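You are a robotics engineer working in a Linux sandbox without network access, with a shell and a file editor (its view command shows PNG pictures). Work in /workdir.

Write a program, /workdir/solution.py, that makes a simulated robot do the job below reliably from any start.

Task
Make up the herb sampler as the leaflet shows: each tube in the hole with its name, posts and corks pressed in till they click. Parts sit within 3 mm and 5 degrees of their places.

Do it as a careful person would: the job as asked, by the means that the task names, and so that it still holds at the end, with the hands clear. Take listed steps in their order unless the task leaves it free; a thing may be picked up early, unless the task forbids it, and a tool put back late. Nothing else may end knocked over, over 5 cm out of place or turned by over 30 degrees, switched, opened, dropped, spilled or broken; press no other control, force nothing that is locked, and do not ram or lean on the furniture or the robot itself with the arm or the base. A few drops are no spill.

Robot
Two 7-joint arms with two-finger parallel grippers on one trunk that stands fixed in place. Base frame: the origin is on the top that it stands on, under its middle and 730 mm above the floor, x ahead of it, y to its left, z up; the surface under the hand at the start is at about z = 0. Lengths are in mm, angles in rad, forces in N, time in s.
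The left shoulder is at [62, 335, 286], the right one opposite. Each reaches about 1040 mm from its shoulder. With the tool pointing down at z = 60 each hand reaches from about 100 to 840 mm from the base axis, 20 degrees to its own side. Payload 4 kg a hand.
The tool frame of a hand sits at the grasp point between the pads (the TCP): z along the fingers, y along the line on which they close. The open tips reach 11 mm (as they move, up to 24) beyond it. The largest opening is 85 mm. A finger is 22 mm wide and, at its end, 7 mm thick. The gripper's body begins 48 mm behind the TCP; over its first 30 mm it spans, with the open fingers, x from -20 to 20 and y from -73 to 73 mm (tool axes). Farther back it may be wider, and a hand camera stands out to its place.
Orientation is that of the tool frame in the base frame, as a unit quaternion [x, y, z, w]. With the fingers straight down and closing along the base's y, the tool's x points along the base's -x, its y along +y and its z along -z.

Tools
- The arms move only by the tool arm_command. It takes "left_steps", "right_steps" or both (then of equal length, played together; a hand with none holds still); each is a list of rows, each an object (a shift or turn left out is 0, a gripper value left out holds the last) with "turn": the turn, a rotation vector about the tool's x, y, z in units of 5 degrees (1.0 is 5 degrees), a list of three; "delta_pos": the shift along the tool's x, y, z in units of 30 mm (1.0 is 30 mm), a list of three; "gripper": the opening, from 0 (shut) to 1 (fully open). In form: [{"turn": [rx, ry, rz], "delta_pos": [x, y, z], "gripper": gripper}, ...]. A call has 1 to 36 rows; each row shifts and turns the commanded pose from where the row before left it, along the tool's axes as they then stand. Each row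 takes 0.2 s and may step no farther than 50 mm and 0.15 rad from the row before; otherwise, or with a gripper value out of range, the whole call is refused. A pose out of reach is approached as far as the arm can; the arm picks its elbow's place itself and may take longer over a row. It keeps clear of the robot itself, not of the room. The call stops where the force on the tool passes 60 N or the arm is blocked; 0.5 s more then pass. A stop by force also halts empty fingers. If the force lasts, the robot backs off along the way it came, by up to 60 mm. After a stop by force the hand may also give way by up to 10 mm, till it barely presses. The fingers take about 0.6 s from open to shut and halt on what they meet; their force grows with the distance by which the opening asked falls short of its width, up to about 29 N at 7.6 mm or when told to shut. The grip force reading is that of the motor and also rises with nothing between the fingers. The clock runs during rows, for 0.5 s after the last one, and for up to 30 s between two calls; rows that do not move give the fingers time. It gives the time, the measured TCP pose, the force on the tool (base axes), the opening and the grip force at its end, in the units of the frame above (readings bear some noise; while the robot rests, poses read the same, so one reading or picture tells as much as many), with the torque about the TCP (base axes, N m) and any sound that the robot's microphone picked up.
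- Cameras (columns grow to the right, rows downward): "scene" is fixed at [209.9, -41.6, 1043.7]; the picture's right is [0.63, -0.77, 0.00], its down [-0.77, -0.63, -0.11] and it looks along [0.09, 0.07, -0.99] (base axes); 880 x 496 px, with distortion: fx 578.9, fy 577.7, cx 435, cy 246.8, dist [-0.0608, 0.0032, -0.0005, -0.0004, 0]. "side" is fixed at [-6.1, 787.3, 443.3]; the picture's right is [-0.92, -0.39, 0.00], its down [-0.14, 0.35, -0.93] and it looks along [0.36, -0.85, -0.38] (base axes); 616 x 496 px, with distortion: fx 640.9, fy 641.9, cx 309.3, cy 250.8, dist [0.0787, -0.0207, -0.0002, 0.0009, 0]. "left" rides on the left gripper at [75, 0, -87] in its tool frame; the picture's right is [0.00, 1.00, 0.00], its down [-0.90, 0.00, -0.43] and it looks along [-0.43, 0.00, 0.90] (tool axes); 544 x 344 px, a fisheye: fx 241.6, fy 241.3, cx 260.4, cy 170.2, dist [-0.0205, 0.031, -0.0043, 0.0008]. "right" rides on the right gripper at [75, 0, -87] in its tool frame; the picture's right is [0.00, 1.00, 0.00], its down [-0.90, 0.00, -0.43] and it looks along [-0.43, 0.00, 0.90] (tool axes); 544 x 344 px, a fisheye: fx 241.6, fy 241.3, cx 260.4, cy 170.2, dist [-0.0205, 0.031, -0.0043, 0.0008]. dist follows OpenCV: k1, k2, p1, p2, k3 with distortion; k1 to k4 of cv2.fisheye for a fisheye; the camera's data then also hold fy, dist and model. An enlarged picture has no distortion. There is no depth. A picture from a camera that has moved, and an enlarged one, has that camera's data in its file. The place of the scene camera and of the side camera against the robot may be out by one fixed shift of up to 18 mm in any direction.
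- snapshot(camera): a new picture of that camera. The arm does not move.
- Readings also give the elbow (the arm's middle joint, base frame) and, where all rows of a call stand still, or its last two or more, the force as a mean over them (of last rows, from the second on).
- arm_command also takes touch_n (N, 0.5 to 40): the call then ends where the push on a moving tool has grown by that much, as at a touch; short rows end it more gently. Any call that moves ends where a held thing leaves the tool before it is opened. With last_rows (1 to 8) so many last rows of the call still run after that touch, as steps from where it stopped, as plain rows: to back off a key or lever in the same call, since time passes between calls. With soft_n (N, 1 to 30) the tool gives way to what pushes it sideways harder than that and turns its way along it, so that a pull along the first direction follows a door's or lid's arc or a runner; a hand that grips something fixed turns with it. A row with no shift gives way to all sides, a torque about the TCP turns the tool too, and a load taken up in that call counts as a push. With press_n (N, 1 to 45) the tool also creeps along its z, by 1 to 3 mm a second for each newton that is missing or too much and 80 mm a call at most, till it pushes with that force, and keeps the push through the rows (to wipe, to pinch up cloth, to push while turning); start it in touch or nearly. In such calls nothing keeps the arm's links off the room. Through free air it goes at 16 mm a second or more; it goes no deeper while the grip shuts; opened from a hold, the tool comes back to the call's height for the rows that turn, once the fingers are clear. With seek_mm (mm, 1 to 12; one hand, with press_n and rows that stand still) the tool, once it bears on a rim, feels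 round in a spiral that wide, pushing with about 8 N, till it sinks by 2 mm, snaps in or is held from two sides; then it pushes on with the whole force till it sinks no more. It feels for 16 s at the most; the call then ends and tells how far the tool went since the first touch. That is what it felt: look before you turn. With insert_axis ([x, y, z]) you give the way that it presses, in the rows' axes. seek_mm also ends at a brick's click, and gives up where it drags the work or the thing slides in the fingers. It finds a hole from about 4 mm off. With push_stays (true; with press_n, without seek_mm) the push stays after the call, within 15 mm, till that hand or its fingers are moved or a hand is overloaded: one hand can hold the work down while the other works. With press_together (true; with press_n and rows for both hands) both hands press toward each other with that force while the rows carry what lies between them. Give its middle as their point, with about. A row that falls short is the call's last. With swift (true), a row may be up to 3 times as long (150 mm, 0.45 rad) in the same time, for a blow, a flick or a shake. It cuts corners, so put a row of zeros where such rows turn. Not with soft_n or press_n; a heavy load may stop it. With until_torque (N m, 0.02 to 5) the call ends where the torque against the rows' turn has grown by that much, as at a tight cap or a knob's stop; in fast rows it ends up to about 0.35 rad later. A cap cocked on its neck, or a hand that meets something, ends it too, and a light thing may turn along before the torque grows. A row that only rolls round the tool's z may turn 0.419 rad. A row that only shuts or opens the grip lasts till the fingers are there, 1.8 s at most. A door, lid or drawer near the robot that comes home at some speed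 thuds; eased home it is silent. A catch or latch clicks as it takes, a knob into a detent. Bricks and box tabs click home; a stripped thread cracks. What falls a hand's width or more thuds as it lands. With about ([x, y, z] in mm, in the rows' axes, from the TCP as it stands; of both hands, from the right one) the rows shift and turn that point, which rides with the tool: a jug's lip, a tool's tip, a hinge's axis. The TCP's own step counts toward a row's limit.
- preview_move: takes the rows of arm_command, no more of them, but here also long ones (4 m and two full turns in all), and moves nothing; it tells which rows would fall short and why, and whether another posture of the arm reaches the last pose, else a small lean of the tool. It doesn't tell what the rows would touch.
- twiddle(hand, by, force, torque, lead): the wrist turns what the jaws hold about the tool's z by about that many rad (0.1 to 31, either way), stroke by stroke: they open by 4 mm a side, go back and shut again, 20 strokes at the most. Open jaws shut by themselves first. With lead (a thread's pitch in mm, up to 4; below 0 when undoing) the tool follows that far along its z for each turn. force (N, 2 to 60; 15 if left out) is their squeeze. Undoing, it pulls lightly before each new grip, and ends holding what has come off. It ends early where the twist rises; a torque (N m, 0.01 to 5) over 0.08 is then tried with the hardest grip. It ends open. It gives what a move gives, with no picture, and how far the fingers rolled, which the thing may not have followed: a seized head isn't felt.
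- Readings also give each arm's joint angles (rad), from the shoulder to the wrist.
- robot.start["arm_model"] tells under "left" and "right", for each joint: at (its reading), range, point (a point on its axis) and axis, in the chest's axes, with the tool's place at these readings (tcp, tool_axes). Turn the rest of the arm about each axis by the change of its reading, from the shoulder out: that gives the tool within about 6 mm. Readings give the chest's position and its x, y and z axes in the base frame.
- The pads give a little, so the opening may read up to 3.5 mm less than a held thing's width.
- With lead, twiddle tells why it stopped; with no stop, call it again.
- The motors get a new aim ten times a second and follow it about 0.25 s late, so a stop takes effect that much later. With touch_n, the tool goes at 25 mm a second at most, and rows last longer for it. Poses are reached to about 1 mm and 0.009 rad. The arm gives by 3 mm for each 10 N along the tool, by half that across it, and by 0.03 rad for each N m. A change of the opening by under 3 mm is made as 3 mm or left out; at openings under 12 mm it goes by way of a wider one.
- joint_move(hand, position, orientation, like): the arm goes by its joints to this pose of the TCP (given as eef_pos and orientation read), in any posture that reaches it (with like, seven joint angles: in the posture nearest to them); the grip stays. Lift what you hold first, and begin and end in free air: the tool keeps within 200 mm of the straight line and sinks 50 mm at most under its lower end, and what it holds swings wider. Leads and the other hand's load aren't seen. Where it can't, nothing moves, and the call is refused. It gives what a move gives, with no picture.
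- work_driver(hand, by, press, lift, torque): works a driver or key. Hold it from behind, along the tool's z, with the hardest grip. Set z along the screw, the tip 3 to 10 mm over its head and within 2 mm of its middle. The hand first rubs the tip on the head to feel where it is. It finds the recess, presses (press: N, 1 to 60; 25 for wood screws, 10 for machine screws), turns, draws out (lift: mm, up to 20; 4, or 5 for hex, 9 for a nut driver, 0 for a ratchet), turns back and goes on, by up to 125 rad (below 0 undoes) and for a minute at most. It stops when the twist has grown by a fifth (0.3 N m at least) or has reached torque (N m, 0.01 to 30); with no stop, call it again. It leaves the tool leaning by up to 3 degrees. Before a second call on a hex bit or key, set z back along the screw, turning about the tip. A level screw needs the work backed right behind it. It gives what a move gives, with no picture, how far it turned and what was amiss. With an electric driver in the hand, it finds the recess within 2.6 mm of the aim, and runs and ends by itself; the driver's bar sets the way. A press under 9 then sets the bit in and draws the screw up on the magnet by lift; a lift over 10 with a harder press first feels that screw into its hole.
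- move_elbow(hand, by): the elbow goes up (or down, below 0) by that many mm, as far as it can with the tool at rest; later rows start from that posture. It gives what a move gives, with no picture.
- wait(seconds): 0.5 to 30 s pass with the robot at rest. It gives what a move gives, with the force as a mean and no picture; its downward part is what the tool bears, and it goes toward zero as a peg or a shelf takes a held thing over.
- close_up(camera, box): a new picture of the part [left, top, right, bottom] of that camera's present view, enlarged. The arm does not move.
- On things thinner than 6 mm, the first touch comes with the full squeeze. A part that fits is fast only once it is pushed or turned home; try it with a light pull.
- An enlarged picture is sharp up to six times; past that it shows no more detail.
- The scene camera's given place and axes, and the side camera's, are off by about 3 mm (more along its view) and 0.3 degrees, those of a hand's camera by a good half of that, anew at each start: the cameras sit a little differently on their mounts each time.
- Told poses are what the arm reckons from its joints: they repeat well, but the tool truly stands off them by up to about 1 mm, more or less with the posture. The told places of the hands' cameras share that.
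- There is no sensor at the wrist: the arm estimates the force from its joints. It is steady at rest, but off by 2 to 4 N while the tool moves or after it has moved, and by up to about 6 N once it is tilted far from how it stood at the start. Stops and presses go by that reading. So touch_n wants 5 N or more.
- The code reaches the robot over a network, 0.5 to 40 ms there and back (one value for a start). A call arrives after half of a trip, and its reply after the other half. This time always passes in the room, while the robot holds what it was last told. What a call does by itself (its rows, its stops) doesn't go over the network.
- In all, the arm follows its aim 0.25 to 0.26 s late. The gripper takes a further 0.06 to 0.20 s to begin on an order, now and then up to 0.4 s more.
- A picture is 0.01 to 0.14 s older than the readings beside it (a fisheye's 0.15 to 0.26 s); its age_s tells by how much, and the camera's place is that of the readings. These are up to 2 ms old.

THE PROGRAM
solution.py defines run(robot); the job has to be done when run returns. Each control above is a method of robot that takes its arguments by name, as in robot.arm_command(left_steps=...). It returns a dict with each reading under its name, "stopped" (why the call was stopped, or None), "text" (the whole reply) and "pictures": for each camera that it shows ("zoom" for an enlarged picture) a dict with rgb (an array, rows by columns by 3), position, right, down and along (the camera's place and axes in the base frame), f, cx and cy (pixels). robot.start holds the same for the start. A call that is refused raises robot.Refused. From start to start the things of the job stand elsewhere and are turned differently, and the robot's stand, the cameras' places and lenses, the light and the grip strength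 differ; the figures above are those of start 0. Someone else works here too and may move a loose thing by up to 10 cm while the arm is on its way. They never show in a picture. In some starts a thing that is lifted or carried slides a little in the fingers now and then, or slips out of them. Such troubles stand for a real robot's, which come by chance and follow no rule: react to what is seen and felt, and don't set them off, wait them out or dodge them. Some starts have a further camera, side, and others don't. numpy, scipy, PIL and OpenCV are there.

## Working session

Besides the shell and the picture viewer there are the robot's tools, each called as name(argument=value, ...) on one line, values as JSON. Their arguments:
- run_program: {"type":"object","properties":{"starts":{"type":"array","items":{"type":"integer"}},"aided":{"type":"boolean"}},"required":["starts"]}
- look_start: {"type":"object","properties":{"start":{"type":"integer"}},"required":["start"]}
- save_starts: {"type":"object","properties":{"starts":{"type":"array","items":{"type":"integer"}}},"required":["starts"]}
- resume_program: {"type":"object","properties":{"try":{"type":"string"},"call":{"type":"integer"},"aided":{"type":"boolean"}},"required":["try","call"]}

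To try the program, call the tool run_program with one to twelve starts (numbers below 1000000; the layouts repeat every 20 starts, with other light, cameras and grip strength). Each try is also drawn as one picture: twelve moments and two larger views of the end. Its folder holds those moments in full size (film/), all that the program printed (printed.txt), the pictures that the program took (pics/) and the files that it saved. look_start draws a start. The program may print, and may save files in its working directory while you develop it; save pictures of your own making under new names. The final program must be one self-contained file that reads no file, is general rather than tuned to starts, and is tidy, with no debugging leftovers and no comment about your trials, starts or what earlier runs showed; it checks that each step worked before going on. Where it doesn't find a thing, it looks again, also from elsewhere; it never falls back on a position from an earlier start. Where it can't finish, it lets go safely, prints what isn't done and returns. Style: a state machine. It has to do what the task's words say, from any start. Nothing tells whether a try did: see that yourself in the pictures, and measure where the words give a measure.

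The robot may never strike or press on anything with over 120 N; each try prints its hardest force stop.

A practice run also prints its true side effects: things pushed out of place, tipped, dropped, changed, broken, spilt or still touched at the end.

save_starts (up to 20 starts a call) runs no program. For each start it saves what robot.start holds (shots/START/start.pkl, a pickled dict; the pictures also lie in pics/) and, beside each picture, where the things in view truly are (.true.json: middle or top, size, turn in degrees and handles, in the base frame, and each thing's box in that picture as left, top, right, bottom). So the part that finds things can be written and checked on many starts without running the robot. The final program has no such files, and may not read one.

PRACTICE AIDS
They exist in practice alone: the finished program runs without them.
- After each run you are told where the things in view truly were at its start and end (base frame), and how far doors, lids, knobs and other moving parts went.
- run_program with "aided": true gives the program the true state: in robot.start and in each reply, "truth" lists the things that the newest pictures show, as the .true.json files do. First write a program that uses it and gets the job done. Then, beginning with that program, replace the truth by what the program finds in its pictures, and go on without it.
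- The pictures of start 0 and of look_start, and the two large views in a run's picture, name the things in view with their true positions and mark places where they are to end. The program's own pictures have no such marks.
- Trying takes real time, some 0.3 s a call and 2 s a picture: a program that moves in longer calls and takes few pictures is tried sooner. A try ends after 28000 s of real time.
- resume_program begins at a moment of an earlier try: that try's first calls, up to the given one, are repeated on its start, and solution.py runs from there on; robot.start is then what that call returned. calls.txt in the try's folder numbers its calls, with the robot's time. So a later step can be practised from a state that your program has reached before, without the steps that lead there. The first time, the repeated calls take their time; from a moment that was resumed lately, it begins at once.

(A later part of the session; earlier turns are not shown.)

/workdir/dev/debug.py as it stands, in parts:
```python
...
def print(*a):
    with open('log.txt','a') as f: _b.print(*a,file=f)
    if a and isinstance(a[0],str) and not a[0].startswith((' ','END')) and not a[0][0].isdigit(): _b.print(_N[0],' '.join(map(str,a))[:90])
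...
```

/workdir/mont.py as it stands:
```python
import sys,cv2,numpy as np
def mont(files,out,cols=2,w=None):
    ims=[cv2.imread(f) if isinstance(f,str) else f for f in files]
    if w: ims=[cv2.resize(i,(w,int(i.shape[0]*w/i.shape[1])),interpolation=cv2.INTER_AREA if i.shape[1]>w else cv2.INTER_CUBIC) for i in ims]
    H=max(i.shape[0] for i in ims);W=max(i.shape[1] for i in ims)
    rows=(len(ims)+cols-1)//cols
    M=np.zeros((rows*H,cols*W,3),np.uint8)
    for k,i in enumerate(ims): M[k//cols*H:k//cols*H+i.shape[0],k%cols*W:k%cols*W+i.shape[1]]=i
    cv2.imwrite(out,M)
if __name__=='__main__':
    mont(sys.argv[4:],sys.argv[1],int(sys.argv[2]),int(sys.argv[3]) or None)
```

```bash
cd /workdir && cat src/f_job.py
```

```text
# ---------------------------------------------------------------- the job

# The least scores that count: of a part from afar and from close by, of one in the rack that
# is expected there and of one that isn't, and of the rack itself.
FOUND, CONFIRMED, STILL_SEATED, NEWLY_SEATED, RACK_FOUND = 0.46, 0.4, 0.33, 0.45, 0.52
PLAIN = 0.55    # the score from which there is no need to look for a better match
MOST_TROUBLES, MOST_ROUNDS = 30, 150
# What is looked for, round by round: the kinds of parts, the grid of the search, the least score.
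STOCKTAKING = (([TEMPLATES[RAIL]], 2.5, FOUND + 0.2), ([FALLEN[RAIL]], 2.5, FOUND + 0.1),
               ([TEMPLATES[TUBE]], 1.2, FOUND + 0.06),
               ([TEMPLATES[TUBE] + FALLEN[TUBE]], 2.4, FOUND),
               ([TEMPLATES[POST], TEMPLATES[CORK]], 1.2, FOUND))
LOOKOUT = Pose([300, 0, 470], tool_axes(0))
SEARCH_PLACES = list(itertools.product((-400, -140, 120, 380), (70, -130), [0]))
POKES = [0 * X] + [radius * heading(yaw) for radius, step in ((1.2, 90), (2.4, 45))
                   for yaw in range(0, 360, step)]


class Job:
    """The state machine. Each state is a method that returns the next state.

    set_up -> survey -> calibrate -> choose -> approach -> grasp -> carry -> insert -> press
    and back to choose, till nothing is left: -> finish. A part that needs another grasp goes
    carry -> set_down -> choose. After each kind of part comes choose -> inspect, for one that
    is missing choose -> search, and after any trouble recover -> survey.
    """

    def __init__(self, robot):
        self.robot, self.room = robot, Room()
        self.room.arms = [Arm(robot, name, self.room) for name in ('left', 'right')]
        self.planner = Planner(self.room)
        self.arm = self.room.arms[0]
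        self.palettes = {}
        self.plan = self.placing = self.part = self.origin = None
        self.doubts = []        # things that a closer look did not bear out
        self.lenience = 0.0     # how much lower a score will do, once the search has failed
        self.hint = None        # where a missing part is likely to be
        self.surveyed = self.searched = self.inspected = self.grasped = False
        self.trouble = None
        self.troubles = self.rounds = self.looks = self.misses = 0

    def run(self):
        state = self.set_up
        while state and self.troubles < MOST_TROUBLES + 3:
            try:
                state = state()
            except Exception as trouble:    # whatever it is, the arm must not be left as it is
                print(f'{state.__name__}: {trouble}')
                if isinstance(trouble, Dropped):
                    self.hint = trouble.thing.pose.p
                self.trouble, self.troubles = trouble, self.troubles + 1
                state = self.recover if self.troubles < MOST_TROUBLES else self.finish
        for shape, seats in SEATS.items():
            left = len(seats) - sum(thing.done for thing in self.room.all(shape))
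            if left:
                print(f'Not done: {left} of {len(seats)} {shape.name}s not in place.')

    # -- helpers

    def use(self, arm):
        """Go on with an arm while the other one stands aside."""
        if arm is not self.arm:
            self.arm.park()
        self.arm = arm
        return arm

    def park_both(self):
        for arm in sorted(self.room.arms, key=lambda arm: arm is not self.arm):
            arm.park()

    def table_picture(self, by_hand=False):
        """The whole table, by the scene camera or by a hand held high."""
        self.park_both()
        if by_hand:
            self.arm.travel(LOOKOUT)
            return self.arm.look().picture
        return self.robot.snapshot(camera='scene')['pictures']['scene']

    def missing(self, shape):
        held = sum(arm.load is not None and arm.load.shape is shape for arm in self.room.arms)
        return len(SEATS[shape]) - len(self.room.all(shape)) - held

    def due(self):
        """The parts whose turn it is."""
        for shape in SEATS:
            things = [thing for thing in self.room.all(shape)
                      if not thing.done and self.room.free_seats(shape, thing)]
            if things or shape in (POST, RAIL) and self.missing(shape):
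                return things
        return []

    def sightings(self, view, camera, templates, area, cell, count, but=None):
        """What may be parts like the templates, other than the things that are known."""
        palette, shape = self.palettes[camera], templates[0][0].shape
        others = [thing for thing in self.room.rivals(shape) if thing is not but]

        def plausible(thing):
            empty = shape is TUBE and thing.is_fallen and not palette.shows_herbs(view, thing)
            return not empty and not explained(view, thing, others)
        found = candidates(view, self.room, templates, area, cell, count, plausible)
        return [palette.judged(view, thing) for thing in filter(plausible, found)]

    def take_stock(self, view, camera, area):
        """Add the missing parts that a picture shows in an area. Parts that were barely made out
        before give way to those that show better."""
        room = self.room
        for kinds, cell, least in STOCKTAKING:
            kinds = {templates[0][0].shape: templates for templates in kinds}
            if not any(map(self.missing, kinds)):
                continue
            found = [thing for shape in kinds for thing in room.all(shape)
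                     if thing.seat is None and thing.score < PLAIN]
            room.things = [thing for thing in room.things if thing not in found]
            for shape in filter(self.missing, kinds):
                count = self.missing(shape) + 4
                for thing in self.sightings(view, camera, kinds[shape], area, cell, count):
                    thing.score -= 0.12 * sum(norm(doubt.pose.p - thing.pose.p) < 12
                                              for doubt in self.doubts if doubt.shape is shape)
                    found += [thing] * bool(thing.score > least - self.lenience)
            for thing in sorted(found, key=lambda thing: -thing.score):
                rivals = room.rivals(thing.shape)
                if self.missing(thing.shape) and not explained(view, thing, rivals):
                    room.things.append(thing)

    def name_tubes(self):
        """Pair the tubes that aren't in place with the labels of their colours."""
        placed = {tube.seat for tube in self.room.all(TUBE) if tube.done}
        herbs = [number for number in range(len(TUBE_HOLES)) if number not in placed]
        tubes = [tube for tube in self.room.all(TUBE) + [self.arm.load]
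                 if tube and tube.shape is TUBE and not tube.done]
        if tubes:
            for i, j in zip(*linear_sum_assignment([tube.hues[herbs] for tube in tubes])):
                tubes[i].herb = herbs[j]

    def recognise(self, view, thing):
        """The part that a close look shows at or near where a thing was thought to be. A cork
        also matches fairly well the wrong way up, and the rail a hole or two aside."""
        shape, camera = thing.shape, self.arm.name
        guesses = [settled(view, self.room, thing.at(thing.pose.moved(lift * UP)), 2.6)
                   for lift in ((0, -12, 12) if thing.is_fallen else (0,))]
        weak = best_of(guesses).score < PLAIN
        if thing.seat is None and (weak or shape in (CORK, RAIL)):
            templates = TEMPLATES[shape] + FALLEN.get(shape, []) * bool(weak)
            area = around(thing.pose.p, 100 if shape is RAIL else 22)
            guesses += self.sightings(view, camera, templates, area, max(0.8, shape.size / 55), 2,
                                      thing)
        return best_of(self.palettes[camera].judged(view, settled(view, self.room, guess, 1))
                       for guess in guesses)

    def held(self):
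        return self.arm.load.at(self.arm.pose @ self.arm.load.pose)

    def measure_load(self):
        """See how the part sits in the fingers: it may have slid down or swung round, or have
        been gripped elsewhere along its length than was planned."""
        arm = self.arm
        view = arm.look([self.held(), self.held().at(self.held().pose.moved(-20 * UP))], 12)
        held, (x, y, z) = self.held(), arm.pose.R.T
        turn = min(3, 120 / held.shape.size)

        def tried(pose, size):
            ways = freedoms([size * x, 0.4 * y, size * z], [size * turn * y, 0.3 * x, 0.3 * z])
            return fit([view], held.at(pose), ways, 3 * size)
        stayed = tried(held.pose, 1)
        poses = [held.pose.moved(-slide * UP) for slide in (0, 7, 14, 21, 28)]
        if stayed.score < FOUND:
            poses += [pose.moved(0, np.radians(k * turn) * y)
                      for pose in poses[:3] for k in (-12, -6, 6, 12)]
        if stayed.score < FOUND or held.shape is RAIL:
            # On the camera's side the rail's end is out of view, and one hole is like the next.
            away = held.lengthwise * np.copysign(1, -held.lengthwise @ x)
            poses += [held.pose.moved(shift * away)
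                      for shift in np.arange(-21, 0.75 * held.shape.size, 7)]
        slid = best_of(tried(pose, 2.5) for pose in poses)
        seen = tried(slid.pose, 1) if slid.score > stayed.score + 0.04 else stayed
        if held.shape in (TUBE, CORK):
            grip = arm.pose.world(fingertip(arm.opening) * UP)
            seen = seen.at(steadied(held.pose, seen.pose, grip, view.pose.p))
        if seen.score > 0.35:
            arm.load = seen.at(arm.pose.inverse() @ seen.pose)
            if held.shape is TUBE:
                arm.load.hues = held.hues + self.palettes[arm.name].judged(view, seen).hues
                self.name_tubes()

    def aim(self):
        """Where the held part has to go, as the camera of its hand sees the rack."""
        room, held, number = self.room, self.held(), self.placing.seat
        view = self.arm.look(room.rack(), 8)
        base = sure_of(rack_seen(view, room, 5, [held]), RACK_FOUND, 'rack')
        turn = base.pose.R @ room.base.pose.R.T
        room.move_rack(base.pose)
        place = room.seat(held.shape, number).p
        if held.shape is CORK:
            place = self.tube_mouth(number) + (CORK.top - HANDLING[CORK].sink + 0.5) * UP
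        return Pose(place, turn @ self.placing.target.R)

    def tube_mouth(self, number):
        """A tube has some play in the rack: see where its mouth is."""
        tube = next(tube for tube in self.room.all(TUBE) if tube.seat == number)
        hiding = balls_of(part for part in self.room.rack()[1:] + [self.held()] if part is not tube)
        view = self.arm.look([Thing(CORK, tube.pose.moved(z * UP)) for z in (28, 48)], 8)
        swings = [np.r_[v, np.cross(UP, v) / TUBE.top] for v in (X, Y)]
        ways = np.vstack([freedoms([0.5 * X, 0.5 * Y, 0.4 * UP]), swings])
        return sure_of(fit([view], tube, ways, 4, hiding), 0.3, 'tube').pose.world(TUBE.top * UP)

    def check_seat(self, shape, number):
        """Bring what is believed of a seat into line with a close look at it."""
        room, arm = self.room, self.arm
        part = next((thing for thing in room.all(shape) if thing.seat == number), None)
        if not (shape in (RAIL, TUBE) if part else
                self.missing(shape) and number in room.free_seats(shape)):
            return
        seated = Thing(shape, room.seat(shape, number), seat=number)
        view = arm.look([seated], 16)
        hiding = balls_of(thing for thing in room.rack() if thing is not part and
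                          (thing.shape is not TUBE or thing.seat != number or shape is RAIL))
        turn = min(1.5, 100 / shape.size)
        ways = freedoms([1.2 * X, 1.2 * Y, 2 * UP], [turn * X, turn * Y])
        home, *high = (fit([view], seated.at(seated.pose.moved(lift * UP)), ways, 5, hiding)
                       for lift in (0, 6, 12))
        seen = self.palettes[arm.name].judged(view, best_of(
            [replace(home, score=home.score + 0.03)] + high))
        if part:
            room.things.remove(part)
        if seen.score > (STILL_SEATED if part else NEWLY_SEATED):
            sits = seen.pose.p[2] - seated.pose.p[2] < 3
            seen.hues = seen.hues + (part or seated).hues
            seen.done = sits and (shape is RAIL or shape is TUBE and np.argmin(seen.hues) == number)
            room.things.append(seen.at(seated.pose if sits else seen.pose))

    def let_go(self, pose, seat=None, done=False):
        """Open the hand, note where the part now is, and rise clear of it."""
        arm = self.arm
        self.part, arm.load = replace(arm.load, pose=pose, seat=seat, done=done), None
        self.room.things.append(self.part)
        arm.grip(HANDLING[self.part.shape].width + WIDE_GAP)
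        arm.rise(50)
        self.part.done |= seat is not None and self.heard_click()

    def heard_click(self):
        clicked, self.room.clicked = self.room.clicked, False
        return clicked

    # -- states

    def set_up(self):
        """Find the board with its cups and rings, the leaflet and the base; after a failure,
        with another camera."""
        room, picture = self.room, self.table_picture(by_hand=self.troubles % 2 == 1)
        board = sure_of(find_board(View(picture)), FOUND, 'board')
        fix = Pose((BOARD.top - board.pose.p[2]) * UP)
        view, board = View(picture, fix), board.at(fix @ board.pose)
        room.board, leaflet = board, sure_of(find_leaflet(view, board), RACK_FOUND, 'leaflet')
        base = best_of(candidates(view, room, TEMPLATES[BASE], WORK_AREA, 2.5, 3))
        base = sure_of(base, RACK_FOUND, 'base')
        room.base = max((base, base.at(base.pose @ Pose(R=leaning(180)))),
                        key=lambda turned: np.ptp(Palette(view, turned).labels))
        room.things = [room.base, leaflet] + [
            Thing(shape, board.pose @ Pose([*place, BOARD.top + shape.top]))
            for shape, places in ((CUP, CUP_PLACES), (RING, RING_PLACES)) for place in places]
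        return self.survey

    def survey(self):
        """Find the rack and the loose parts; the board tells how far the scene camera is out."""
        room, picture = self.room, overview(self.robot, View(self.table_picture()))
        board = board_seen(View(picture), room.board)
        whole = View(picture, Pose(room.board.pose.p - board.pose.p))
        base = find_rack(whole, room, 130)
        if base.score > RACK_FOUND:
            room.move_rack(base.pose)
        self.palettes.setdefault('scene', Palette(whole, room.base))
        before = [thing for thing in room.things if thing.shape in SEATS and thing.seat is None]
        room.things = [thing for thing in room.things if thing not in before]
        self.take_stock(whole, 'scene', WORK_AREA)
        for new, old in itertools.product(room.all(POST), before):
            if old.shape is POST and new.seat is None and norm(new.pose.p - old.pose.p) < 20:
                new.pose, new.top_known = same_way_up(new.pose, old.pose), old.top_known
        self.surveyed, self.searched, self.inspected = True, False, False
        return self.calibrate

    def calibrate(self):
        """Learn from views of the base how each hand's camera sits, and where the board is for
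        the hands."""
        room = self.room
        for arm in [arm for arm in room.arms if arm.name not in self.palettes]:
            self.use(arm)
            arm.mount_error, tools, sightings = Pose(), [], []
            for yaw in (0, np.copysign(90, arm.rest[1]), 180):
                arm.travel(Pose(room.base.pose.p + [30, 0, 160], tool_axes(yaw)), FULL_OPENING)
                view = arm.look([room.base], 30)
                base = find_rack(view, room, 36)
                base = fit([view], base, freedoms(4 * np.eye(3), 0.3 * np.eye(3)), 8)
                sightings.append(sure_of(base, 0.6, 'base').pose)
                tools.append(arm.pose)
            arm.mount_error = mount_error(tools, sightings)
            bases = [tool @ arm.mount_error @ tool.inverse() @ seen
                     for tool, seen in zip(tools, sightings)]
            if max(norm(base.p - bases[-1].p) for base in bases) > 2.5:
                raise Trouble('the base moved while it was measured')
            view, board = arm.look(), room.board
            for reach in (24, 5):
                ways = freedoms([reach / 2 * X, reach / 2 * Y], [0.3 * UP])
                board = fit([view], board, ways, reach)
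            shift = Pose(board.pose.p - room.board.pose.p)
            room.board = board
            for thing in room.things:
                thing.pose = shift @ thing.pose
            room.move_rack(bases[-1])
            self.palettes[arm.name] = Palette(arm.look([room.base]), room.base)
        return self.choose

    def choose(self):
        """Pick the next part, the hand and the grasp."""
        room = self.room
        self.name_tubes()
        self.rounds += 1
        if self.rounds > MOST_ROUNDS:
            return self.finish
        if self.arm.load:
            return self.carry
        due, missing = self.due(), any(map(self.missing, SEATS))
        new_stage = not due or self.part and self.part.shape is not due[0].shape
        if not self.inspected and (new_stage or missing and not self.searched):
            return self.inspect
        if missing and not self.searched:
            return self.search
        if not due and missing and self.lenience < 0.14:
            self.lenience, self.doubts = self.lenience + 0.05, []
            return self.survey
        if not due:
            return self.finish
        for self.part in due:
            if self.part.shape in (POST, CORK) and self.part.seat is not None and (
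                    self.part.pose.axis[2] > 0):
                return self.press
        planner = self.planner
        self.plan = planner.best_grasp(due) or planner.nudging(due) or planner.clearing(due)
        if not self.plan:
            self.doubts += due
            raise Trouble(f'there is no way to grasp a {due[0].shape.name}')
        self.looks = self.misses = 0
        return self.approach

    def inspect(self):
        """See from the side whether the parts in the rack sit right, and whether a missing one
        has come to lie in its seat."""
        room, arm = self.room, self.arm
        if self.grasped:
            tools = [Pose(room.base.pose.world(80 * UP), room.base.pose.R @ tool_axes(yaw, -15)) @
                     Pose([25, 0, -135]) for yaw in (90, -90)]
            arm.travel(tools[np.argmin(arm.costs(tools, FULL_OPENING))], FULL_OPENING)
            base = rack_seen(arm.look(room.rack()), room, 5)
            if base.score > RACK_FOUND or not self.surveyed:    # else something lies on it
                room.move_rack(sure_of(base, RACK_FOUND, 'rack').pose)
            for shape, seats in SEATS.items():
                for number in range(len(seats)):
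                    self.check_seat(shape, number)
        self.inspected = True
        return self.choose

    def search(self):
        """Look for missing parts with the hands' cameras, the likeliest places first."""
        room = self.room
        if self.hint is None:
            self.hint = room.board.pose.world([260 if self.missing(TUBE) else -260, 0, 0])
        middles = room.board.pose.world(SEARCH_PLACES)
        for middle in sorted([self.hint, *middles], key=lambda p: norm((p - self.hint)[:2])):
            arm = self.use(min(room.arms, key=lambda arm: norm(arm.rest - middle)))
            tool = arm.pick_yaw(np.r_[middle[:2], 300])
            arm.travel(tool @ Pose(-25 * X), FULL_OPENING)
            frame = Thing(Plate('area', (260, 260, 40)), Pose([*middle[:2], 20]))
            self.take_stock(arm.look([frame]), arm.name, around(middle, 135))
            if not any(map(self.missing, SEATS)):
                break
        self.hint, self.searched = None, True
        return self.choose

    def approach(self):
        """Hover over the part, measure it, and plan the grasp again."""
        arm, thing = self.use(self.plan.arm), self.plan.thing
        self.doubts.append(thing)
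        arm.travel(self.plan.back(HOVER), self.plan.opening)
        seen = self.recognise(arm.look([thing], 28), thing)
        if seen.score < CONFIRMED - self.lenience:
            self.hint, thing.seat = thing.pose.p, None
            raise Trouble(f'the {thing.shape.name} is not where it was')
        self.doubts.pop()
        thing.pose = same_way_up(seen.pose, thing.pose) if thing.shape is POST else seen.pose
        thing.score, thing.hues = seen.score, thing.hues + seen.hues
        self.name_tubes()
        self.plan = self.planner.best_grasp([thing]) or self.planner.nudging([thing])
        if not self.plan:
            return self.choose
        if self.plan.nudge is not None:
            return self.nudge
        self.looks += 1
        gap, angle = self.plan.arm.pose.apart(self.plan.back(HOVER))
        return self.grasp if self.looks > 2 or gap < 40 and angle < 35 else self.approach

    def nudge(self):
        """Push a part that the fingers can't get round to where they can."""
        plan = self.plan
        arm = self.use(plan.arm)
        arm.travel(plan.back(HOVER), 0)
        arm.move(plan.back(32))
        if not arm.feel(plan.tool, 10, 4):
            arm.feel(plan.tool.moved(plan.nudge), 10, 4)
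            plan.thing.pose = plan.thing.pose.moved(0.9 * (arm.pose.p - plan.tool.p) * [1, 1, 0])
        arm.rise(HOVER)
        return self.choose

    def grasp(self):
        """Go in along the fingers, shut them and lift the part."""
        plan = self.plan
        arm, handling = self.use(plan.arm), HANDLING[plan.thing.shape]
        self.grasped, self.surveyed, self.inspected, self.room.clicked = True, False, False, False
        arm.travel(plan.back(HOVER), plan.opening)
        arm.move(plan.back(32))
        if arm.feel(plan.tool, 10, 4) and norm(arm.pose.p - plan.tool.p) > 2.5:
            arm.shunned.append(plan.tool)
            arm.move(plan.back(HOVER))
            raise Trouble(f'the fingers met something on the way to the {plan.thing.shape.name}')
        tool = arm.pose
        arm.grip(0)
        if not -4.5 < arm.opening - handling.width < 3:
            self.doubts += [plan.thing] * bool(plan.thing.score < PLAIN)
            arm.grip(plan.opening)
            arm.move(plan.back(HOVER))
            raise Trouble(f'the fingers did not get hold of the {plan.thing.shape.name}')
        place = tool.local(plan.thing.pose.p) * [1, 0, 1]
        swing = rotation(rotation_vector(tool.R.T @ plan.tool.R) * Y)
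        arm.load = replace(plan.load, pose=Pose(place, swing @ plan.load.pose.R), seat=None)
        arm.load_width = arm.opening
        self.room.things.remove(plan.thing)
        self.origin = self.held().pose
        arm.rise(45)
        if plan.thing.shape is POST and plan.thing.seat is not None and rack_seen(
                arm.look(self.room.rack()), self.room, 5, [self.held()]).score < 0.3:
            arm.feel(tool, 8, 2)
            self.let_go(self.room.seat(POST, plan.thing.seat), plan.thing.seat, True)
            raise Trouble('the post is fast after all: the base came up with it')
        return self.carry

    def carry(self):
        """Bring the part to above where it goes, and see how it sits in the fingers."""
        arm = self.arm
        self.placing = (self.planner.best_placing(arm, self.misses > 3) or
                        Placing(0, self.origin, None))
        tool = self.placing.target @ arm.load.pose.inverse()
        above, beside = (40, 0) if self.placing.seat is None else HANDLING[arm.load.shape].outlook
        arm.travel(tool.moved(above * UP + np.copysign(beside, tool.R[0, 1]) * tool.R[:, 1]))
        before = arm.load
        self.measure_load()
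        if max(before.pose.apart(arm.load.pose)) > 6 or arm.load.herb != before.herb:
            return self.choose
        return self.set_down if self.placing.seat is None else self.insert

    def set_down(self):
        """Put the part on a free spot, to take it anew."""
        arm = self.arm
        tool = self.placing.target @ arm.load.pose.inverse()
        arm.move(tool.moved(12 * UP))
        arm.feel(tool.moved(-0.5 * UP), 7, 1.5)
        self.let_go(self.placing.target)
        return self.choose

    def insert(self):
        """Lower the part into its seat; where it lands on the rim, try a little to the side."""
        arm, shape, number = self.arm, self.arm.load.shape, self.placing.seat
        handling = HANDLING[shape]
        home = self.aim() @ arm.load.pose.inverse()
        arm.move(home.moved((handling.sink + 18) * UP))
        for offset in POKES[:1 + 4 * self.misses]:
            aimed = home.moved(offset)
            for height in (9, 3):
                arm.move(aimed.moved((handling.sink + height) * UP))
            short = arm.push(aimed, handling.push)
            if self.room.clicked or -4 < short < handling.slack:
                self.let_go(self.room.seat(shape, number), number, shape in (RAIL, TUBE))
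                return self.choose
            arm.move(aimed.moved((handling.sink + 9) * UP))
            if short < 0:
                break
        self.misses += 1
        return self.choose

    def press(self):
        """Press a post or a cork with the shut fingers till it clicks. A post that won't click
        stands upside down."""
        arm, part = self.arm, self.part
        place = part.pose.p + (part.shape.top + fingertip(0)) * UP
        tool = arm.pick_yaw(place + 20 * UP).moved(-20 * UP)
        arm.travel(tool.moved(25 * UP), 0)
        for force in (24,) if part.shape is POST else (26, 36):
            arm.move(tool.moved(8 * UP))
            there = arm.push(tool, force) > -5
            if self.room.clicked or not there:
                break
        arm.rise(40)
        if there and self.heard_click():
            part.done = True
        elif there and part.shape is POST:
            part.pose, part.top_known = part.pose @ Pose(R=leaning(0, 180)), True
        else:
            self.room.things.remove(part)
            raise Trouble(f'the {part.shape.name} did not click')
        return self.choose

    def recover(self):
        """Get clear of everything and look again, unless a part only needs another way."""
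        arm = self.arm
        if arm.load and isinstance(self.trouble, NoWay) and self.misses < 7:
            self.misses += 2
            return self.choose
        if not arm.load:
            arm.grip(min(arm.opening + WIDE_GAP, FULL_OPENING))
        if arm.pose.p[2] < 200:
            arm.rise(60)
        return self.survey if self.room.base else self.set_up

    def finish(self):
        """Put back what a hand still holds, and take the hands away."""
        arm = self.arm
        if arm.load:
            if self.troubles <= MOST_TROUBLES:
                arm.travel((self.origin @ arm.load.pose.inverse()).moved(45 * UP))
            arm.feel(arm.pose.moved(-arm.pose.p[2] * UP), 8, 3)
            self.let_go(self.held().pose)
        self.park_both()
        return None


def run(robot):
    Job(robot).run()
```

```bash
cd /workdir && ls -d runs/051* && cut -c1-200 runs/051_start66/log.txt | tail -70
```

```text
runs/051_start521
runs/051_start54
runs/051_start612
runs/051_start62
runs/051_start66
runs/051_start77
    tube [259.1 239.7  67.5] tilt 0.0 az 0 sc 0.55 [40. 18. 26. 40.  4.]
    tube [329.2 299.6  67.5] tilt 0.0 az 0 sc 0.55 [40. 40.  2. 40. 20.]
    cork [437.9 -24.2  22.9] tilt 0.0 az 0 sc 0.79 
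    cork [ 408.2 -266.8   22.9] tilt 0.0 az 0 sc 0.75 
    cork [ 285.7 -266.6   22.9] tilt 0.0 az 0 sc 0.71 
    cork [ 276.9 -378.6   13. ] tilt 0.0 az 0 sc 0.62 
    cork [ 393.3 -332.1   12.9] tilt 0.0 az 0 sc 0.55 
872 t907 c221 CALIBRATE
    fix [array([-0.51,  0.53, -0.48]), array([ 0.83,  0.05, -0.64])] base [269.3  40.2  21. ] tilt 0.0 az -90 sc 0.86 board [330.5  39.6   5. ] tilt 0.0 az 90 sc 0.59
872 t907 c221 CHOOSE
872 t907 c221 INSPECT
    seat 1 post None
880 t922 c221 CHOOSE
880 t922 c221 SEARCH
    rail [417.4 186.7  16.2] tilt 0.0 az -100 sc 0.92 
    tube [258.9 359.5  67.5] tilt 0.0 az 0 sc 0.66 [40.  5. 39. 40. 17.]
    tube [259.  299.4  67.5] tilt 0.0 az 0 sc 0.59 [40. 40. 40. 13. 40.]
    tube [329.3 239.6  67.4] tilt 0.0 az 0 sc 0.58 [ 5. 40. 40. 40. 40.]
    tube [259.1 239.7  67.5] tilt 0.0 az 0 sc 0.55 [40. 18. 26. 40.  4.]
    tube [329.2 299.6  67.5] tilt 0.0 az 0 sc 0.55 [40. 40.  2. 40. 20.]
    cork [437.9 -24.2  22.9] tilt 0.0 az 0 sc 0.79 
    cork [ 408.2 -266.8   22.9] tilt 0.0 az 0 sc 0.75 
    cork [ 285.7 -266.6   22.9] tilt 0.0 az 0 sc 0.71 
    cork [ 276.9 -378.6   13. ] tilt 0.0 az 0 sc 0.62 
    cork [ 393.3 -332.1   12.9] tilt 0.0 az 0 sc 0.55 
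    rail [417.4 186.7  16.2] tilt 0.0 az -100 sc 0.92 
    tube [258.9 359.5  67.5] tilt 0.0 az 0 sc 0.66 [40.  5. 39. 40. 17.]
    tube [259.  299.4  67.5] tilt 0.0 az 0 sc 0.59 [40. 40. 40. 13. 40.]
    tube [329.3 239.6  67.4] tilt 0.0 az 0 sc 0.58 [ 5. 40. 40. 40. 40.]
    tube [259.1 239.7  67.5] tilt 0.0 az 0 sc 0.55 [40. 18. 26. 40.  4.]
    tube [329.2 299.6  67.5] tilt 0.0 az 0 sc 0.55 [40. 40.  2. 40. 20.]
    cork [437.9 -24.2  22.9] tilt 0.0 az 0 sc 0.79 
    cork [ 408.2 -266.8   22.9] tilt 0.0 az 0 sc 0.75 
    cork [ 285.7 -266.6   22.9] tilt 0.0 az 0 sc 0.71 
    cork [ 276.9 -378.6   13. ] tilt 0.0 az 0 sc 0.62 
    cork [ 393.3 -332.1   12.9] tilt 0.0 az 0 sc 0.55 
    rail [417.4 186.7  16.2] tilt 0.0 az -100 sc 0.92 
    tube [258.9 359.5  67.5] tilt 0.0 az 0 sc 0.66 [40.  5. 39. 40. 17.]
    tube [259.  299.4  67.5] tilt 0.0 az 0 sc 0.59 [40. 40. 40. 13. 40.]
    tube [329.3 239.6  67.4] tilt 0.0 az 0 sc 0.58 [ 5. 40. 40. 40. 40.]
    tube [259.1 239.7  67.5] tilt 0.0 az 0 sc 0.55 [40. 18. 26. 40.  4.]
    tube [329.2 299.6  67.5] tilt 0.0 az 0 sc 0.55 [40. 40.  2. 40. 20.]
    cork [437.9 -24.2  22.9] tilt 0.0 az 0 sc 0.79 
    cork [ 408.2 -266.8   22.9] tilt 0.0 az 0 sc 0.75 
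    cork [ 285.7 -266.6   22.9] tilt 0.0 az 0 sc 0.71 
    cork [ 276.9 -378.6   13. ] tilt 0.0 az 0 sc 0.62 
    cork [ 393.3 -332.1   12.9] tilt 0.0 az 0 sc 0.55 
    rail [417.4 186.7  16.2] tilt 0.0 az -100 sc 0.92 
    tube [258.9 359.5  67.5] tilt 0.0 az 0 sc 0.66 [40.  5. 39. 40. 17.]
    tube [259.  299.4  67.5] tilt 0.0 az 0 sc 0.59 [40. 40. 40. 13. 40.]
    tube [329.3 239.6  67.4] tilt 0.0 az 0 sc 0.58 [ 5. 40. 40. 40. 40.]
    tube [259.1 239.7  67.5] tilt 0.0 az 0 sc 0.55 [40. 18. 26. 40.  4.]
    tube [329.2 299.6  67.5] tilt 0.0 az 0 sc 0.55 [40. 40.  2. 40. 20.]
    cork [437.9 -24.2  22.9] tilt 0.0 az 0 sc 0.79 
    cork [ 408.2 -266.8   22.9] tilt 0.0 az 0 sc 0.75 
    cork [ 285.7 -266.6   22.9] tilt 0.0 az 0 sc 0.71 
    cork [ 276.9 -378.6   13. ] tilt 0.0 az 0 sc 0.62 
    cork [ 392.4 -331.8   12.8] tilt 0.0 az 0 sc 0.64 
    post [ 234.8 -310.8   19. ] tilt 90.0 az -179 sc 0.36 
900 t948 c231 CHOOSE
    plan 21.4 right [ 236.9 -310.8   38.5] (-179,-30) open 32 post [ 234.8 -310.8   19. ] tilt 90.0 az -179 sc 0.36 herb None
900 t948 c233 APPROACH
    seen post [ 257.2 -309.9   18.3] tilt 90.0 az 180 sc 0.27 moved [22.4  0.9 -0.8] 
approach: the post is not where it was
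905 t960 c233 FINISH
Not done: 1 of 2 posts not in place.
Not done: 1 of 1 rails not in place.
Not done: 5 of 5 tubes not in place.
Not done: 5 of 5 corks not in place.
END calls 908 t 964.5
```

```bash
cd /workdir && cat dev/debug.py && cat dev/inject.py && cat dev/vv.sh && awk 'length>100 {print FILENAME": "FNR}' src/*.py
```

```text
# ======== development only
import time as _time, traceback as _tb, pickle as _pk
import builtins as _b
def print(*a):
    with open('log.txt','a') as f: _b.print(*a,file=f)
    if a and isinstance(a[0],str) and not a[0].startswith((' ','END')) and not a[0][0].isdigit(): _b.print(_N[0],' '.join(map(str,a))[:90])
np.set_printoptions(precision=2,suppress=True,linewidth=200)
def _d(t):
    if t is None: return 'None'
    a=t.pose.axis; return '%s %s tilt %.1f az %.0f sc %.2f'%(t.shape.name,t.pose.p.round(1),np.degrees(np.arccos(np.clip(a[2],-1,1))),azimuth(a if isinstance(t.shape,Turned) else t.pose.R[:,0]),t.score)
def _p(p): return '%s (%.0f,%.0f)'%(p.p.round(1),*tool_angles(p.R))
_N=[0]; _T=[0.]; _K=[0]
class _Spy:
    def __init__(s,r): s._r=r; s.start=r.start; s.Refused=r.Refused
    def __getattr__(s,n):
        f=getattr(s._r,n)
        def g(**k):
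            _N[0]+=1
            try: r=f(**k)
            except s._r.Refused as e: print('      refused',n,str(e)[:150]); raise
            _T[0]=r.get('t',_T[0])
            if n in('joint_move',): print('      ',n)
            if r.get('stopped') and 'as much as was asked' not in r['stopped']: print('      STOP',r['stopped'][:200])
            for l in r.get('text','').splitlines():
                if n not in('preview_move','snapshot','close_up') and not l.startswith(('t:','stopped','left_','right_','chest','left joints','right joints','hardest press','stops so far')) and not(n=='move_elbow' and 'out of reach' in l) and not l.startswith(('zzz',)): print('      ',l[:90])
            if 'left_elbow' in r:
                with open('arms.txt','a') as fh: _b.print(_N[0],n,len(k.get('left_steps',k.get('right_steps',[]))),*[x for h in('left','right') for q in('_eef_pos','_orientation','_elbow','_joint angles') for x in r[h+q]],file=fh)
            if 'touch_n' in k: print('       F',r['left_ft_force' if 'left_steps' in k else 'right_ft_force'])
            return r
        return g
def _shot(view,things,tag):
    im=np.ascontiguousarray(view.rgb[:,:,::-1]).copy()
    for t in things:
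        P,T,w=t.outline(view.pose.p,max(1.5,t.shape.size/30)); ok=view.shows(P)
        for u in view.project(P[ok]): cv2.circle(im,(int(u[0]*16),int(u[1]*16)),14,(255,0,0),-1,cv2.LINE_AA,4)
    _K[0]+=1; cv2.putText(im,'%d %s %s'%(_N[0],tag,' '.join('%.2f'%t.score for t in things[:3])),(4,18),0,.6,(0,255,0),2)
    cv2.imwrite('v%03d_%s.jpg'%(_K[0],tag),im)
def _ser(t): return t and dict(shape=t.shape.name,p=t.pose.p,R=t.pose.R,score=t.score,hues=t.hues,herb=t.herb,top_known=t.top_known,seat=t.seat,done=t.done)
def _dump(job,view,tag,**k):
    pal={n:(p.wood,p.labels) for n,p in job.palettes.items()}
    pic=dict(view.picture); pic['rgb']=cv2.imencode('.png',view.rgb)[1]
    _pk.dump(dict(picture=pic,pose=(view.pose.p,view.pose.R),blockers=view.blockers,things=[_ser(t) for t in job.room.things],board=_ser(job.room.board),pal=pal,arm=job.arm.name,tool=(job.arm.pose.p,job.arm.pose.R),call=_N[0],**k),open('d%03d_%s.pkl'%(_K[0],tag),'wb'))
def _wrap(cls,name,after=None,before=None):
    f=getattr(cls,name)
    def g(self,*a,**k):
        if before: before(self,*a,**k)
        try: r=f(self,*a,**k)
        except Exception as e:
            if not isinstance(e,Trouble) and 'Refused' not in type(e).__name__: print(' '+_tb.format_exc()); print('BUG',repr(e)[:80])
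            raise
        if after: after(self,r,*a,**k)
        return r
    g.__name__=name; setattr(cls,name,g)
for _n in 'set_up survey calibrate choose search approach nudge grasp carry set_down insert press inspect recover finish'.split():
    if hasattr(Job,_n): _wrap(Job,_n,before=lambda s,n=_n:print('%d t%.0f c%.0f %s'%(_N[0],_T[0],_time.process_time(),n.upper())))
_V=[None]
_wrap(Arm,'look',after=lambda s,r,*a,**k:_V.__setitem__(0,r))
_wrap(Job,'take_stock',after=lambda s,r,v,*a:([print('   ',_d(t),np.sqrt(t.hues).round() if t.shape is TUBE else '') for t in s.room.things if t.shape in SEATS and t.seat is None],_shot(v,[t for t in s.room.things],'stock'),_dump(s,v,'stock',args=a)))
_wrap(Job,'calibrate',after=lambda s,r:print('    fix',[a.mount_error.p for a in s.room.arms],_d(s.room.base),_d(s.room.board)))
_wrap(Planner,'best_grasp',after=lambda s,r,*a:print('    plan',r and '%.1f %s %s open %.0f %s herb %s'%(r.cost,r.arm.name,_p(r.tool),r.opening,_d(r.thing),r.thing.herb)))
_wrap(Planner,'best_placing',after=lambda s,r,a,*_:print('    placing',r and '%.1f seat %s %s'%(r.cost,r.seat,_p(r.target@a.load.pose.inverse()))))
_wrap(Job,'recognise',after=lambda s,r,v,t:(print('    seen',_d(r),'moved',(r.pose.p-t.pose.p).round(1),np.sqrt(r.hues).round() if r.shape is TUBE else ''),_shot(v,[r],'seen'),_dump(s,v,'seen',index=s.room.things.index(t),result=_ser(r))))
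_L=[None]
_wrap(Job,'measure_load',before=lambda s:_L.__setitem__(0,s.arm.load),after=lambda s,r:(print('    load w%.1f'%s.arm.opening,(s.arm.load.pose.p-_L[0].pose.p).round(2),np.degrees(rotation_vector(s.arm.load.pose.R@_L[0].pose.R.T)).round(1),'sc %.2f'%s.arm.load.score,'KEPT' if s.arm.load is _L[0] else ''),_shot(_V[0],[s.held()],'load'),_dump(s,_V[0],'load',before=_ser(_L[0]),result=_ser(s.arm.load))))
_rs=rack_seen
def rack_seen(view,room,reach,others=(),change=Pose()):
    r=_rs(view,room,reach,others,change)
    if others: print('    rack',(r.pose.p-room.base.pose.p).round(2),'%.2f deg sc %.2f'%(r.pose.apart(room.base.pose)[1],r.score)); _shot(view,[r],'rack')
    return r
_fit=fit; _F=[None]
def fit(*a,**k): _F[0]=_fit(*a,**k); return _F[0]
_wrap(Job,'tube_mouth',after=lambda s,r,n:(print('    mouth',(r-s.room.seat(TUBE,n).world(TUBE.top*UP)).round(2),'sc %.2f'%_F[0].score),_shot(_V[0],[_F[0]],'mouth'),_dump(s,_V[0],'mouth',result=_ser(_F[0]),held=_ser(s.held()))))
_B=[None]
_wrap(Arm,'feel',before=lambda s,g,*a:_B.__setitem__(0,s.pose.p-g.p),after=lambda s,r,g,f,st:print('    feel %dN from %s to %s %s'%(f,_B[0].round(2),(s.pose.p-g.p).round(2),'TOUCH' if r else '')))
def _seat(s,r,sh,n):
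    if not _F[0]: return
    t=next((t for t in s.room.all(sh) if t.seat==n),None)
    print('    seat',n,sh.name,t and ('%.2f'%t.score,t.done,t.herb,(t.pose.p-s.room.seat(sh,n).p).round(1))); _shot(_V[0],[t or _F[0]],'seat'); _dump(s,_V[0],'seat',result=_ser(t),shape=sh.name,number=n)
_wrap(Job,'check_seat',before=lambda s,*a:_F.__setitem__(0,None),after=_seat)
MOST_TROUBLES=7
def run(robot):
    try: Job(_Spy(robot)).run()
    except Exception as e: print(' '+_tb.format_exc()); print('CRASH',repr(e)[:100])
    print('END calls',_N[0],'t',_T[0])
_wrap(Planner,'nudging',after=lambda s,r,*a:print('    dragplan',r and '%.1f %s %s %s by %s'%(r.cost,r.arm.name,_p(r.tool),_d(r.thing),r.nudge)))

# ---- fault injection
_RNG=[None]; _TODO={}; _ARM=[None]
_carry=Job.carry
def carry(s):
    if _RNG[0] is None:
        _RNG[0]=np.random.default_rng(int(s.robot.start['pictures']['scene']['rgb'].sum()))
        _TODO.update({sh:int(_RNG[0].integers(0,n)) for sh,n in INJECT})
    sh=s.arm.load.shape
    if sh in _TODO:
        _TODO[sh]-=1
        if _TODO[sh]==-1: _ARM[0]=_RNG[0].uniform(.05,1)
    return _carry(s)
Job.carry=carry
_follow=Arm.follow
def follow(s,path,opening=None):
    if _ARM[0] is not None and s.load and len(path)>2:
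        k=max(1,int(_ARM[0]*len(path))); _ARM[0]=None
        rows=s.rows(in_steps([s.pose]+path))[:36]; k=max(0,min(k,len(rows))-4); rows[k]['gripper']=(s.opening+12)/85; lost,s.load=s.load,None
        s.command(rows[:k+5]); print('INJECT drop',lost.shape.name,(s.pose@lost.pose).p.round()); s.grip(0)
        raise Dropped(lost.at(s.pose@lost.pose))
    return _follow(s,path,opening)
Arm.follow=follow
MOST_TROUBLES=14
#!/bin/bash
# montage of the overlay pictures of a run: vv.sh RUN GLOB [cols] [width]
cd /workdir/runs/$1; python3 /workdir/mont.py /workdir/pics/a.png ${3:-4} ${4:-420} $(ls v*.jpg | grep -E "$2" | head -${P:-16})
src/c_arm.py: 417
```

```bash
cd /workdir && grep -n -v -E '^    (tube|cork|rail) ' runs/051_start66/log.txt | cut -c1-170 | head -90; ls runs/051_start66/v*.jpg | head -30
```

```text
1:0 t0 c1 SET_UP
2:8 t9 c2 SURVEY
11:    post [407.6 -94.7  18.9] tilt 90.0 az -34 sc 0.73 
12:    post [ 286.1 -122.8   18.9] tilt 90.0 az -42 sc 0.71 
16:21 t9 c10 CALIBRATE
17:    fix [array([-0.51,  0.53, -0.48]), array([ 0.83,  0.05, -0.64])] base [269.4  39.6  21. ] tilt 0.0 az -90 sc 0.86 board [330.5  39.6   5. ] tilt 0.0 az 90 sc 0.59
18:62 t62 c12 CHOOSE
19:    plan 4.6 right [ 284.1 -137.3   37.8] (-42,38) open 32 post [ 272.3 -126.5   18.9] tilt 90.0 az -42 sc 0.71 herb None
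20:62 t62 c13 APPROACH
21:    seen post [ 272.1 -126.5   18.6] tilt 90.0 az -42 sc 0.72 moved [-0.2 -0.  -0.4] 
22:    plan 4.2 right [ 283.9 -137.3   37.4] (-42,38) open 32 post [ 272.1 -126.5   18.6] tilt 90.0 az -42 sc 0.72 herb None
23:69 t72 c13 GRASP
24:       F [0.9, 0.3, -0.6]
25:    feel 10N from [ 15.14 -13.38  25.28] to [ 0.24 -0.28 -0.32] 
26:76 t80 c13 CARRY
27:    placing 2.1 seat 1 [282.5 -91.5  72.3] (-225,-52)
28:       heard: thud
29:INJECT drop post [284. -98. 122.]
30:carry: a post slipped out of the fingers
31:81 t88 c13 RECOVER
32:83 t90 c13 SURVEY
41:    post [ 392.4 -100.3   19. ] tilt 90.0 az -34 sc 0.73 
45:99 t94 c21 CALIBRATE
46:    fix [array([-0.51,  0.53, -0.48]), array([ 0.83,  0.05, -0.64])] base [269.7  39.3  21. ] tilt 0.0 az -90 sc 0.86 board [330.5  39.6   5. ] tilt 0.0 az 90 sc 0.59
47:99 t94 c21 CHOOSE
48:99 t94 c21 INSPECT
49:    seat 0 post None
50:    seat 1 post None
51:109 t114 c21 CHOOSE
52:109 t114 c21 SEARCH
61:    post [ 392.4 -100.3   19. ] tilt 90.0 az -34 sc 0.73 
73:    post [ 392.4 -100.3   19. ] tilt 90.0 az -34 sc 0.73 
85:    post [ 392.4 -100.3   19. ] tilt 90.0 az -34 sc 0.73 
97:    post [ 392.4 -100.3   19. ] tilt 90.0 az -34 sc 0.73 
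109:    post [ 392.4 -100.3   19. ] tilt 90.0 az -34 sc 0.73 
121:    post [ 392.4 -100.3   19. ] tilt 90.0 az -34 sc 0.73 
133:    post [ 392.4 -100.3   19. ] tilt 90.0 az -34 sc 0.73 
145:    post [ 392.4 -100.3   19. ] tilt 90.0 az -34 sc 0.73 
157:    post [ 392.4 -100.3   19. ] tilt 90.0 az -34 sc 0.73 
161:165 t169 c27 CHOOSE
162:    plan 6.9 right [379.2 -91.4  37.8] (-214,38) open 32 post [ 392.4 -100.3   19. ] tilt 90.0 az -34 sc 0.73 herb None
163:165 t169 c27 APPROACH
164:    seen post [392.  -99.9  18.5] tilt 90.0 az -34 sc 0.80 moved [-0.4  0.4 -0.5] 
165:    plan 6.1 right [378.7 -91.   37.3] (-214,38) open 32 post [392.  -99.9  18.5] tilt 90.0 az -34 sc 0.80 herb None
166:176 t185 c28 GRASP
167:       F [-0.9, -0.2, 0.5]
168:    feel 10N from [-16.34  11.11  24.85] to [-0.04  0.31  0.15] 
169:183 t192 c28 CARRY
170:    placing 2.1 seat 1 [288.3 -83.5  72.2] (-195,-52)
171:    load w17.7 [ 0.04  0.59 -0.76] [-0.   0.2  0. ] sc 0.70 
172:189 t198 c28 INSERT
173:    rack [-0.59  0.61  0.  ] 0.10 deg sc 0.84
174:       F [1.9, 0.4, 0.7]
175:    feel 10N from [ 0.16  0.53 21.06] to [0.86 0.23 8.06] TOUCH
176:197 t208 c28 CHOOSE
177:197 t208 c28 PRESS
178:       F [-1.1, 1.1, 0.1]
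179:    feel 24N from [-0.48 -0.34 21.75] to [ 0.92  0.06 13.75] TOUCH
180:205 t218 c28 CHOOSE
181:    plan 21.5 left [283.7 -69.6  66.7] (30,45) open 32 post [269.2 -78.   56. ] tilt 180.0 az -90 sc 0.70 herb None
182:205 t218 c31 APPROACH
183:    seen post [269.4 -76.8  54.1] tilt 180.0 az -90 sc 0.65 moved [ 0.2  1.1 -1.8] 
184:    plan 21.5 left [285.6 -67.5  62.7] (30,52) open 32 post [269.4 -76.8  54.1] tilt 180.0 az -90 sc 0.65 herb None
185:216 t237 c34 GRASP
186:       F [-2.0, 0.1, -0.2]
187:    feel 10N from [22.4  12.99 19.56] to [-1.   -0.41  0.06] 
188:    rack [0.78 0.8  0.  ] 0.32 deg sc 0.69
189:226 t249 c34 CARRY
190:    placing 6.1 seat None [501.4 360.5  26.6] (90,-38)
191:    load w17.7 [1.8  0.43 0.18] [0.2 0.1 0.2] sc 0.74 
192:237 t260 c35 SET_DOWN
193:       F [0.7, 0.3, 0.5]
194:    feel 7N from [ 0.05 -0.26 11.65] to [ 0.25 -0.36 -0.15] 
195:241 t265 c35 CHOOSE
196:    plan 2.7 left [501.4 385.1  27.9] (90,38) open 32 post [501.4 369.1   9. ] tilt 90.0 az 90 sc 0.74 herb None
197:241 t265 c35 APPROACH
198:    seen post [501.8 369.8   8.3] tilt 90.0 az 90 sc 0.72 moved [ 0.4  0.7 -0.7] 
199:    plan 2.6 left [501.9 385.8  27.2] (90,38) open 32 post [501.8 369.8   8.3] tilt 90.0 az 90 sc 0.72 herb None
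200:249 t273 c36 GRASP
201:       F [-0.9, 1.1, 0.8]
202:    feel 10N from [ 0.49 19.7  25.62] to [-0.41 -0.4  -0.28] 
203:255 t279 c36 CARRY
204:    placing 2.1 seat 0 [287.7 153.2  71.5] (-195,-52)
205:    load w17.7 [0.67 0.2  0.96] [ 0.1 -1.7 -0.1] sc 0.63 
206:261 t288 c36 INSERT
207:    rack [-0.21  0.35  0.  ] 0.44 deg sc 0.84
208:       F [-0.9, -0.2, 0.9]
209:    feel 10N from [ 0.08  0.92 21.68] to [-0.02 -0.08  8.58] TOUCH
210:269 t297 c36 CHOOSE
211:269 t297 c36 PRESS
runs/051_start66/v001_stock.jpg
runs/051_start66/v002_seen.jpg
runs/051_start66/v003_stock.jpg
runs/051_start66/v004_seat.jpg
runs/051_start66/v005_seat.jpg
runs/051_start66/v006_stock.jpg
runs/051_start66/v007_stock.jpg
runs/051_start66/v008_stock.jpg
runs/051_start66/v009_stock.jpg
runs/051_start66/v010_stock.jpg
runs/051_start66/v011_stock.jpg
runs/051_start66/v012_stock.jpg
runs/051_start66/v013_stock.jpg
runs/051_start66/v014_stock.jpg
runs/051_start66/v015_seen.jpg
runs/051_start66/v016_load.jpg
runs/051_start66/v017_rack.jpg
runs/051_start66/v018_seen.jpg
runs/051_start66/v019_rack.jpg
runs/051_start66/v020_load.jpg
runs/051_start66/v021_seen.jpg
runs/051_start66/v022_load.jpg
runs/051_start66/v023_rack.jpg
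runs/051_start66/v024_seat.jpg
runs/051_start66/v025_stock.jpg
runs/051_start66/v026_seat.jpg
runs/051_start66/v027_stock.jpg
runs/051_start66/v028_stock.jpg
runs/051_start66/v029_stock.jpg
runs/051_start66/v030_stock.jpg
```

```bash
cd /workdir && cat mont.py | head -30; python3 mont.py pics/a.png 2 750 runs/051_start66/v003_stock.jpg runs/051_start66/v025_stock.jpg; python3 - <<'E'
import glob,os
print([os.path.basename(f) for f in sorted(glob.glob('/workdir/runs/051_start66/v0[0-1]*'))])
E
```

```text
import sys,cv2,numpy as np
def mont(files,out,cols=2,w=None):
    ims=[cv2.imread(f) if isinstance(f,str) else f for f in files]
    if w: ims=[cv2.resize(i,(w,int(i.shape[0]*w/i.shape[1])),interpolation=cv2.INTER_AREA if i.shape[1]>w else cv2.INTER_CUBIC) for i in ims]
    H=max(i.shape[0] for i in ims);W=max(i.shape[1] for i in ims)
    rows=(len(ims)+cols-1)//cols
    M=np.zeros((rows*H,cols*W,3),np.uint8)
    for k,i in enumerate(ims): M[k//cols*H:k//cols*H+i.shape[0],k%cols*W:k%cols*W+i.shape[1]]=i
    cv2.imwrite(out,M)
if __name__=='__main__':
    mont(sys.argv[4:],sys.argv[1],int(sys.argv[2]),int(sys.argv[3]) or None)
['v001_stock.jpg', 'v002_seen.jpg', 'v003_stock.jpg', 'v004_seat.jpg', 'v005_seat.jpg', 'v006_stock.jpg', 'v007_stock.jpg', 'v008_stock.jpg', 'v009_stock.jpg', 'v010_stock.jpg', 'v011_stock.jpg', 'v012_stock.jpg', 'v013_stock.jpg', 'v014_stock.jpg', 'v015_seen.jpg', 'v016_load.jpg', 'v017_rack.jpg', 'v018_seen.jpg', 'v019_rack.jpg']
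```

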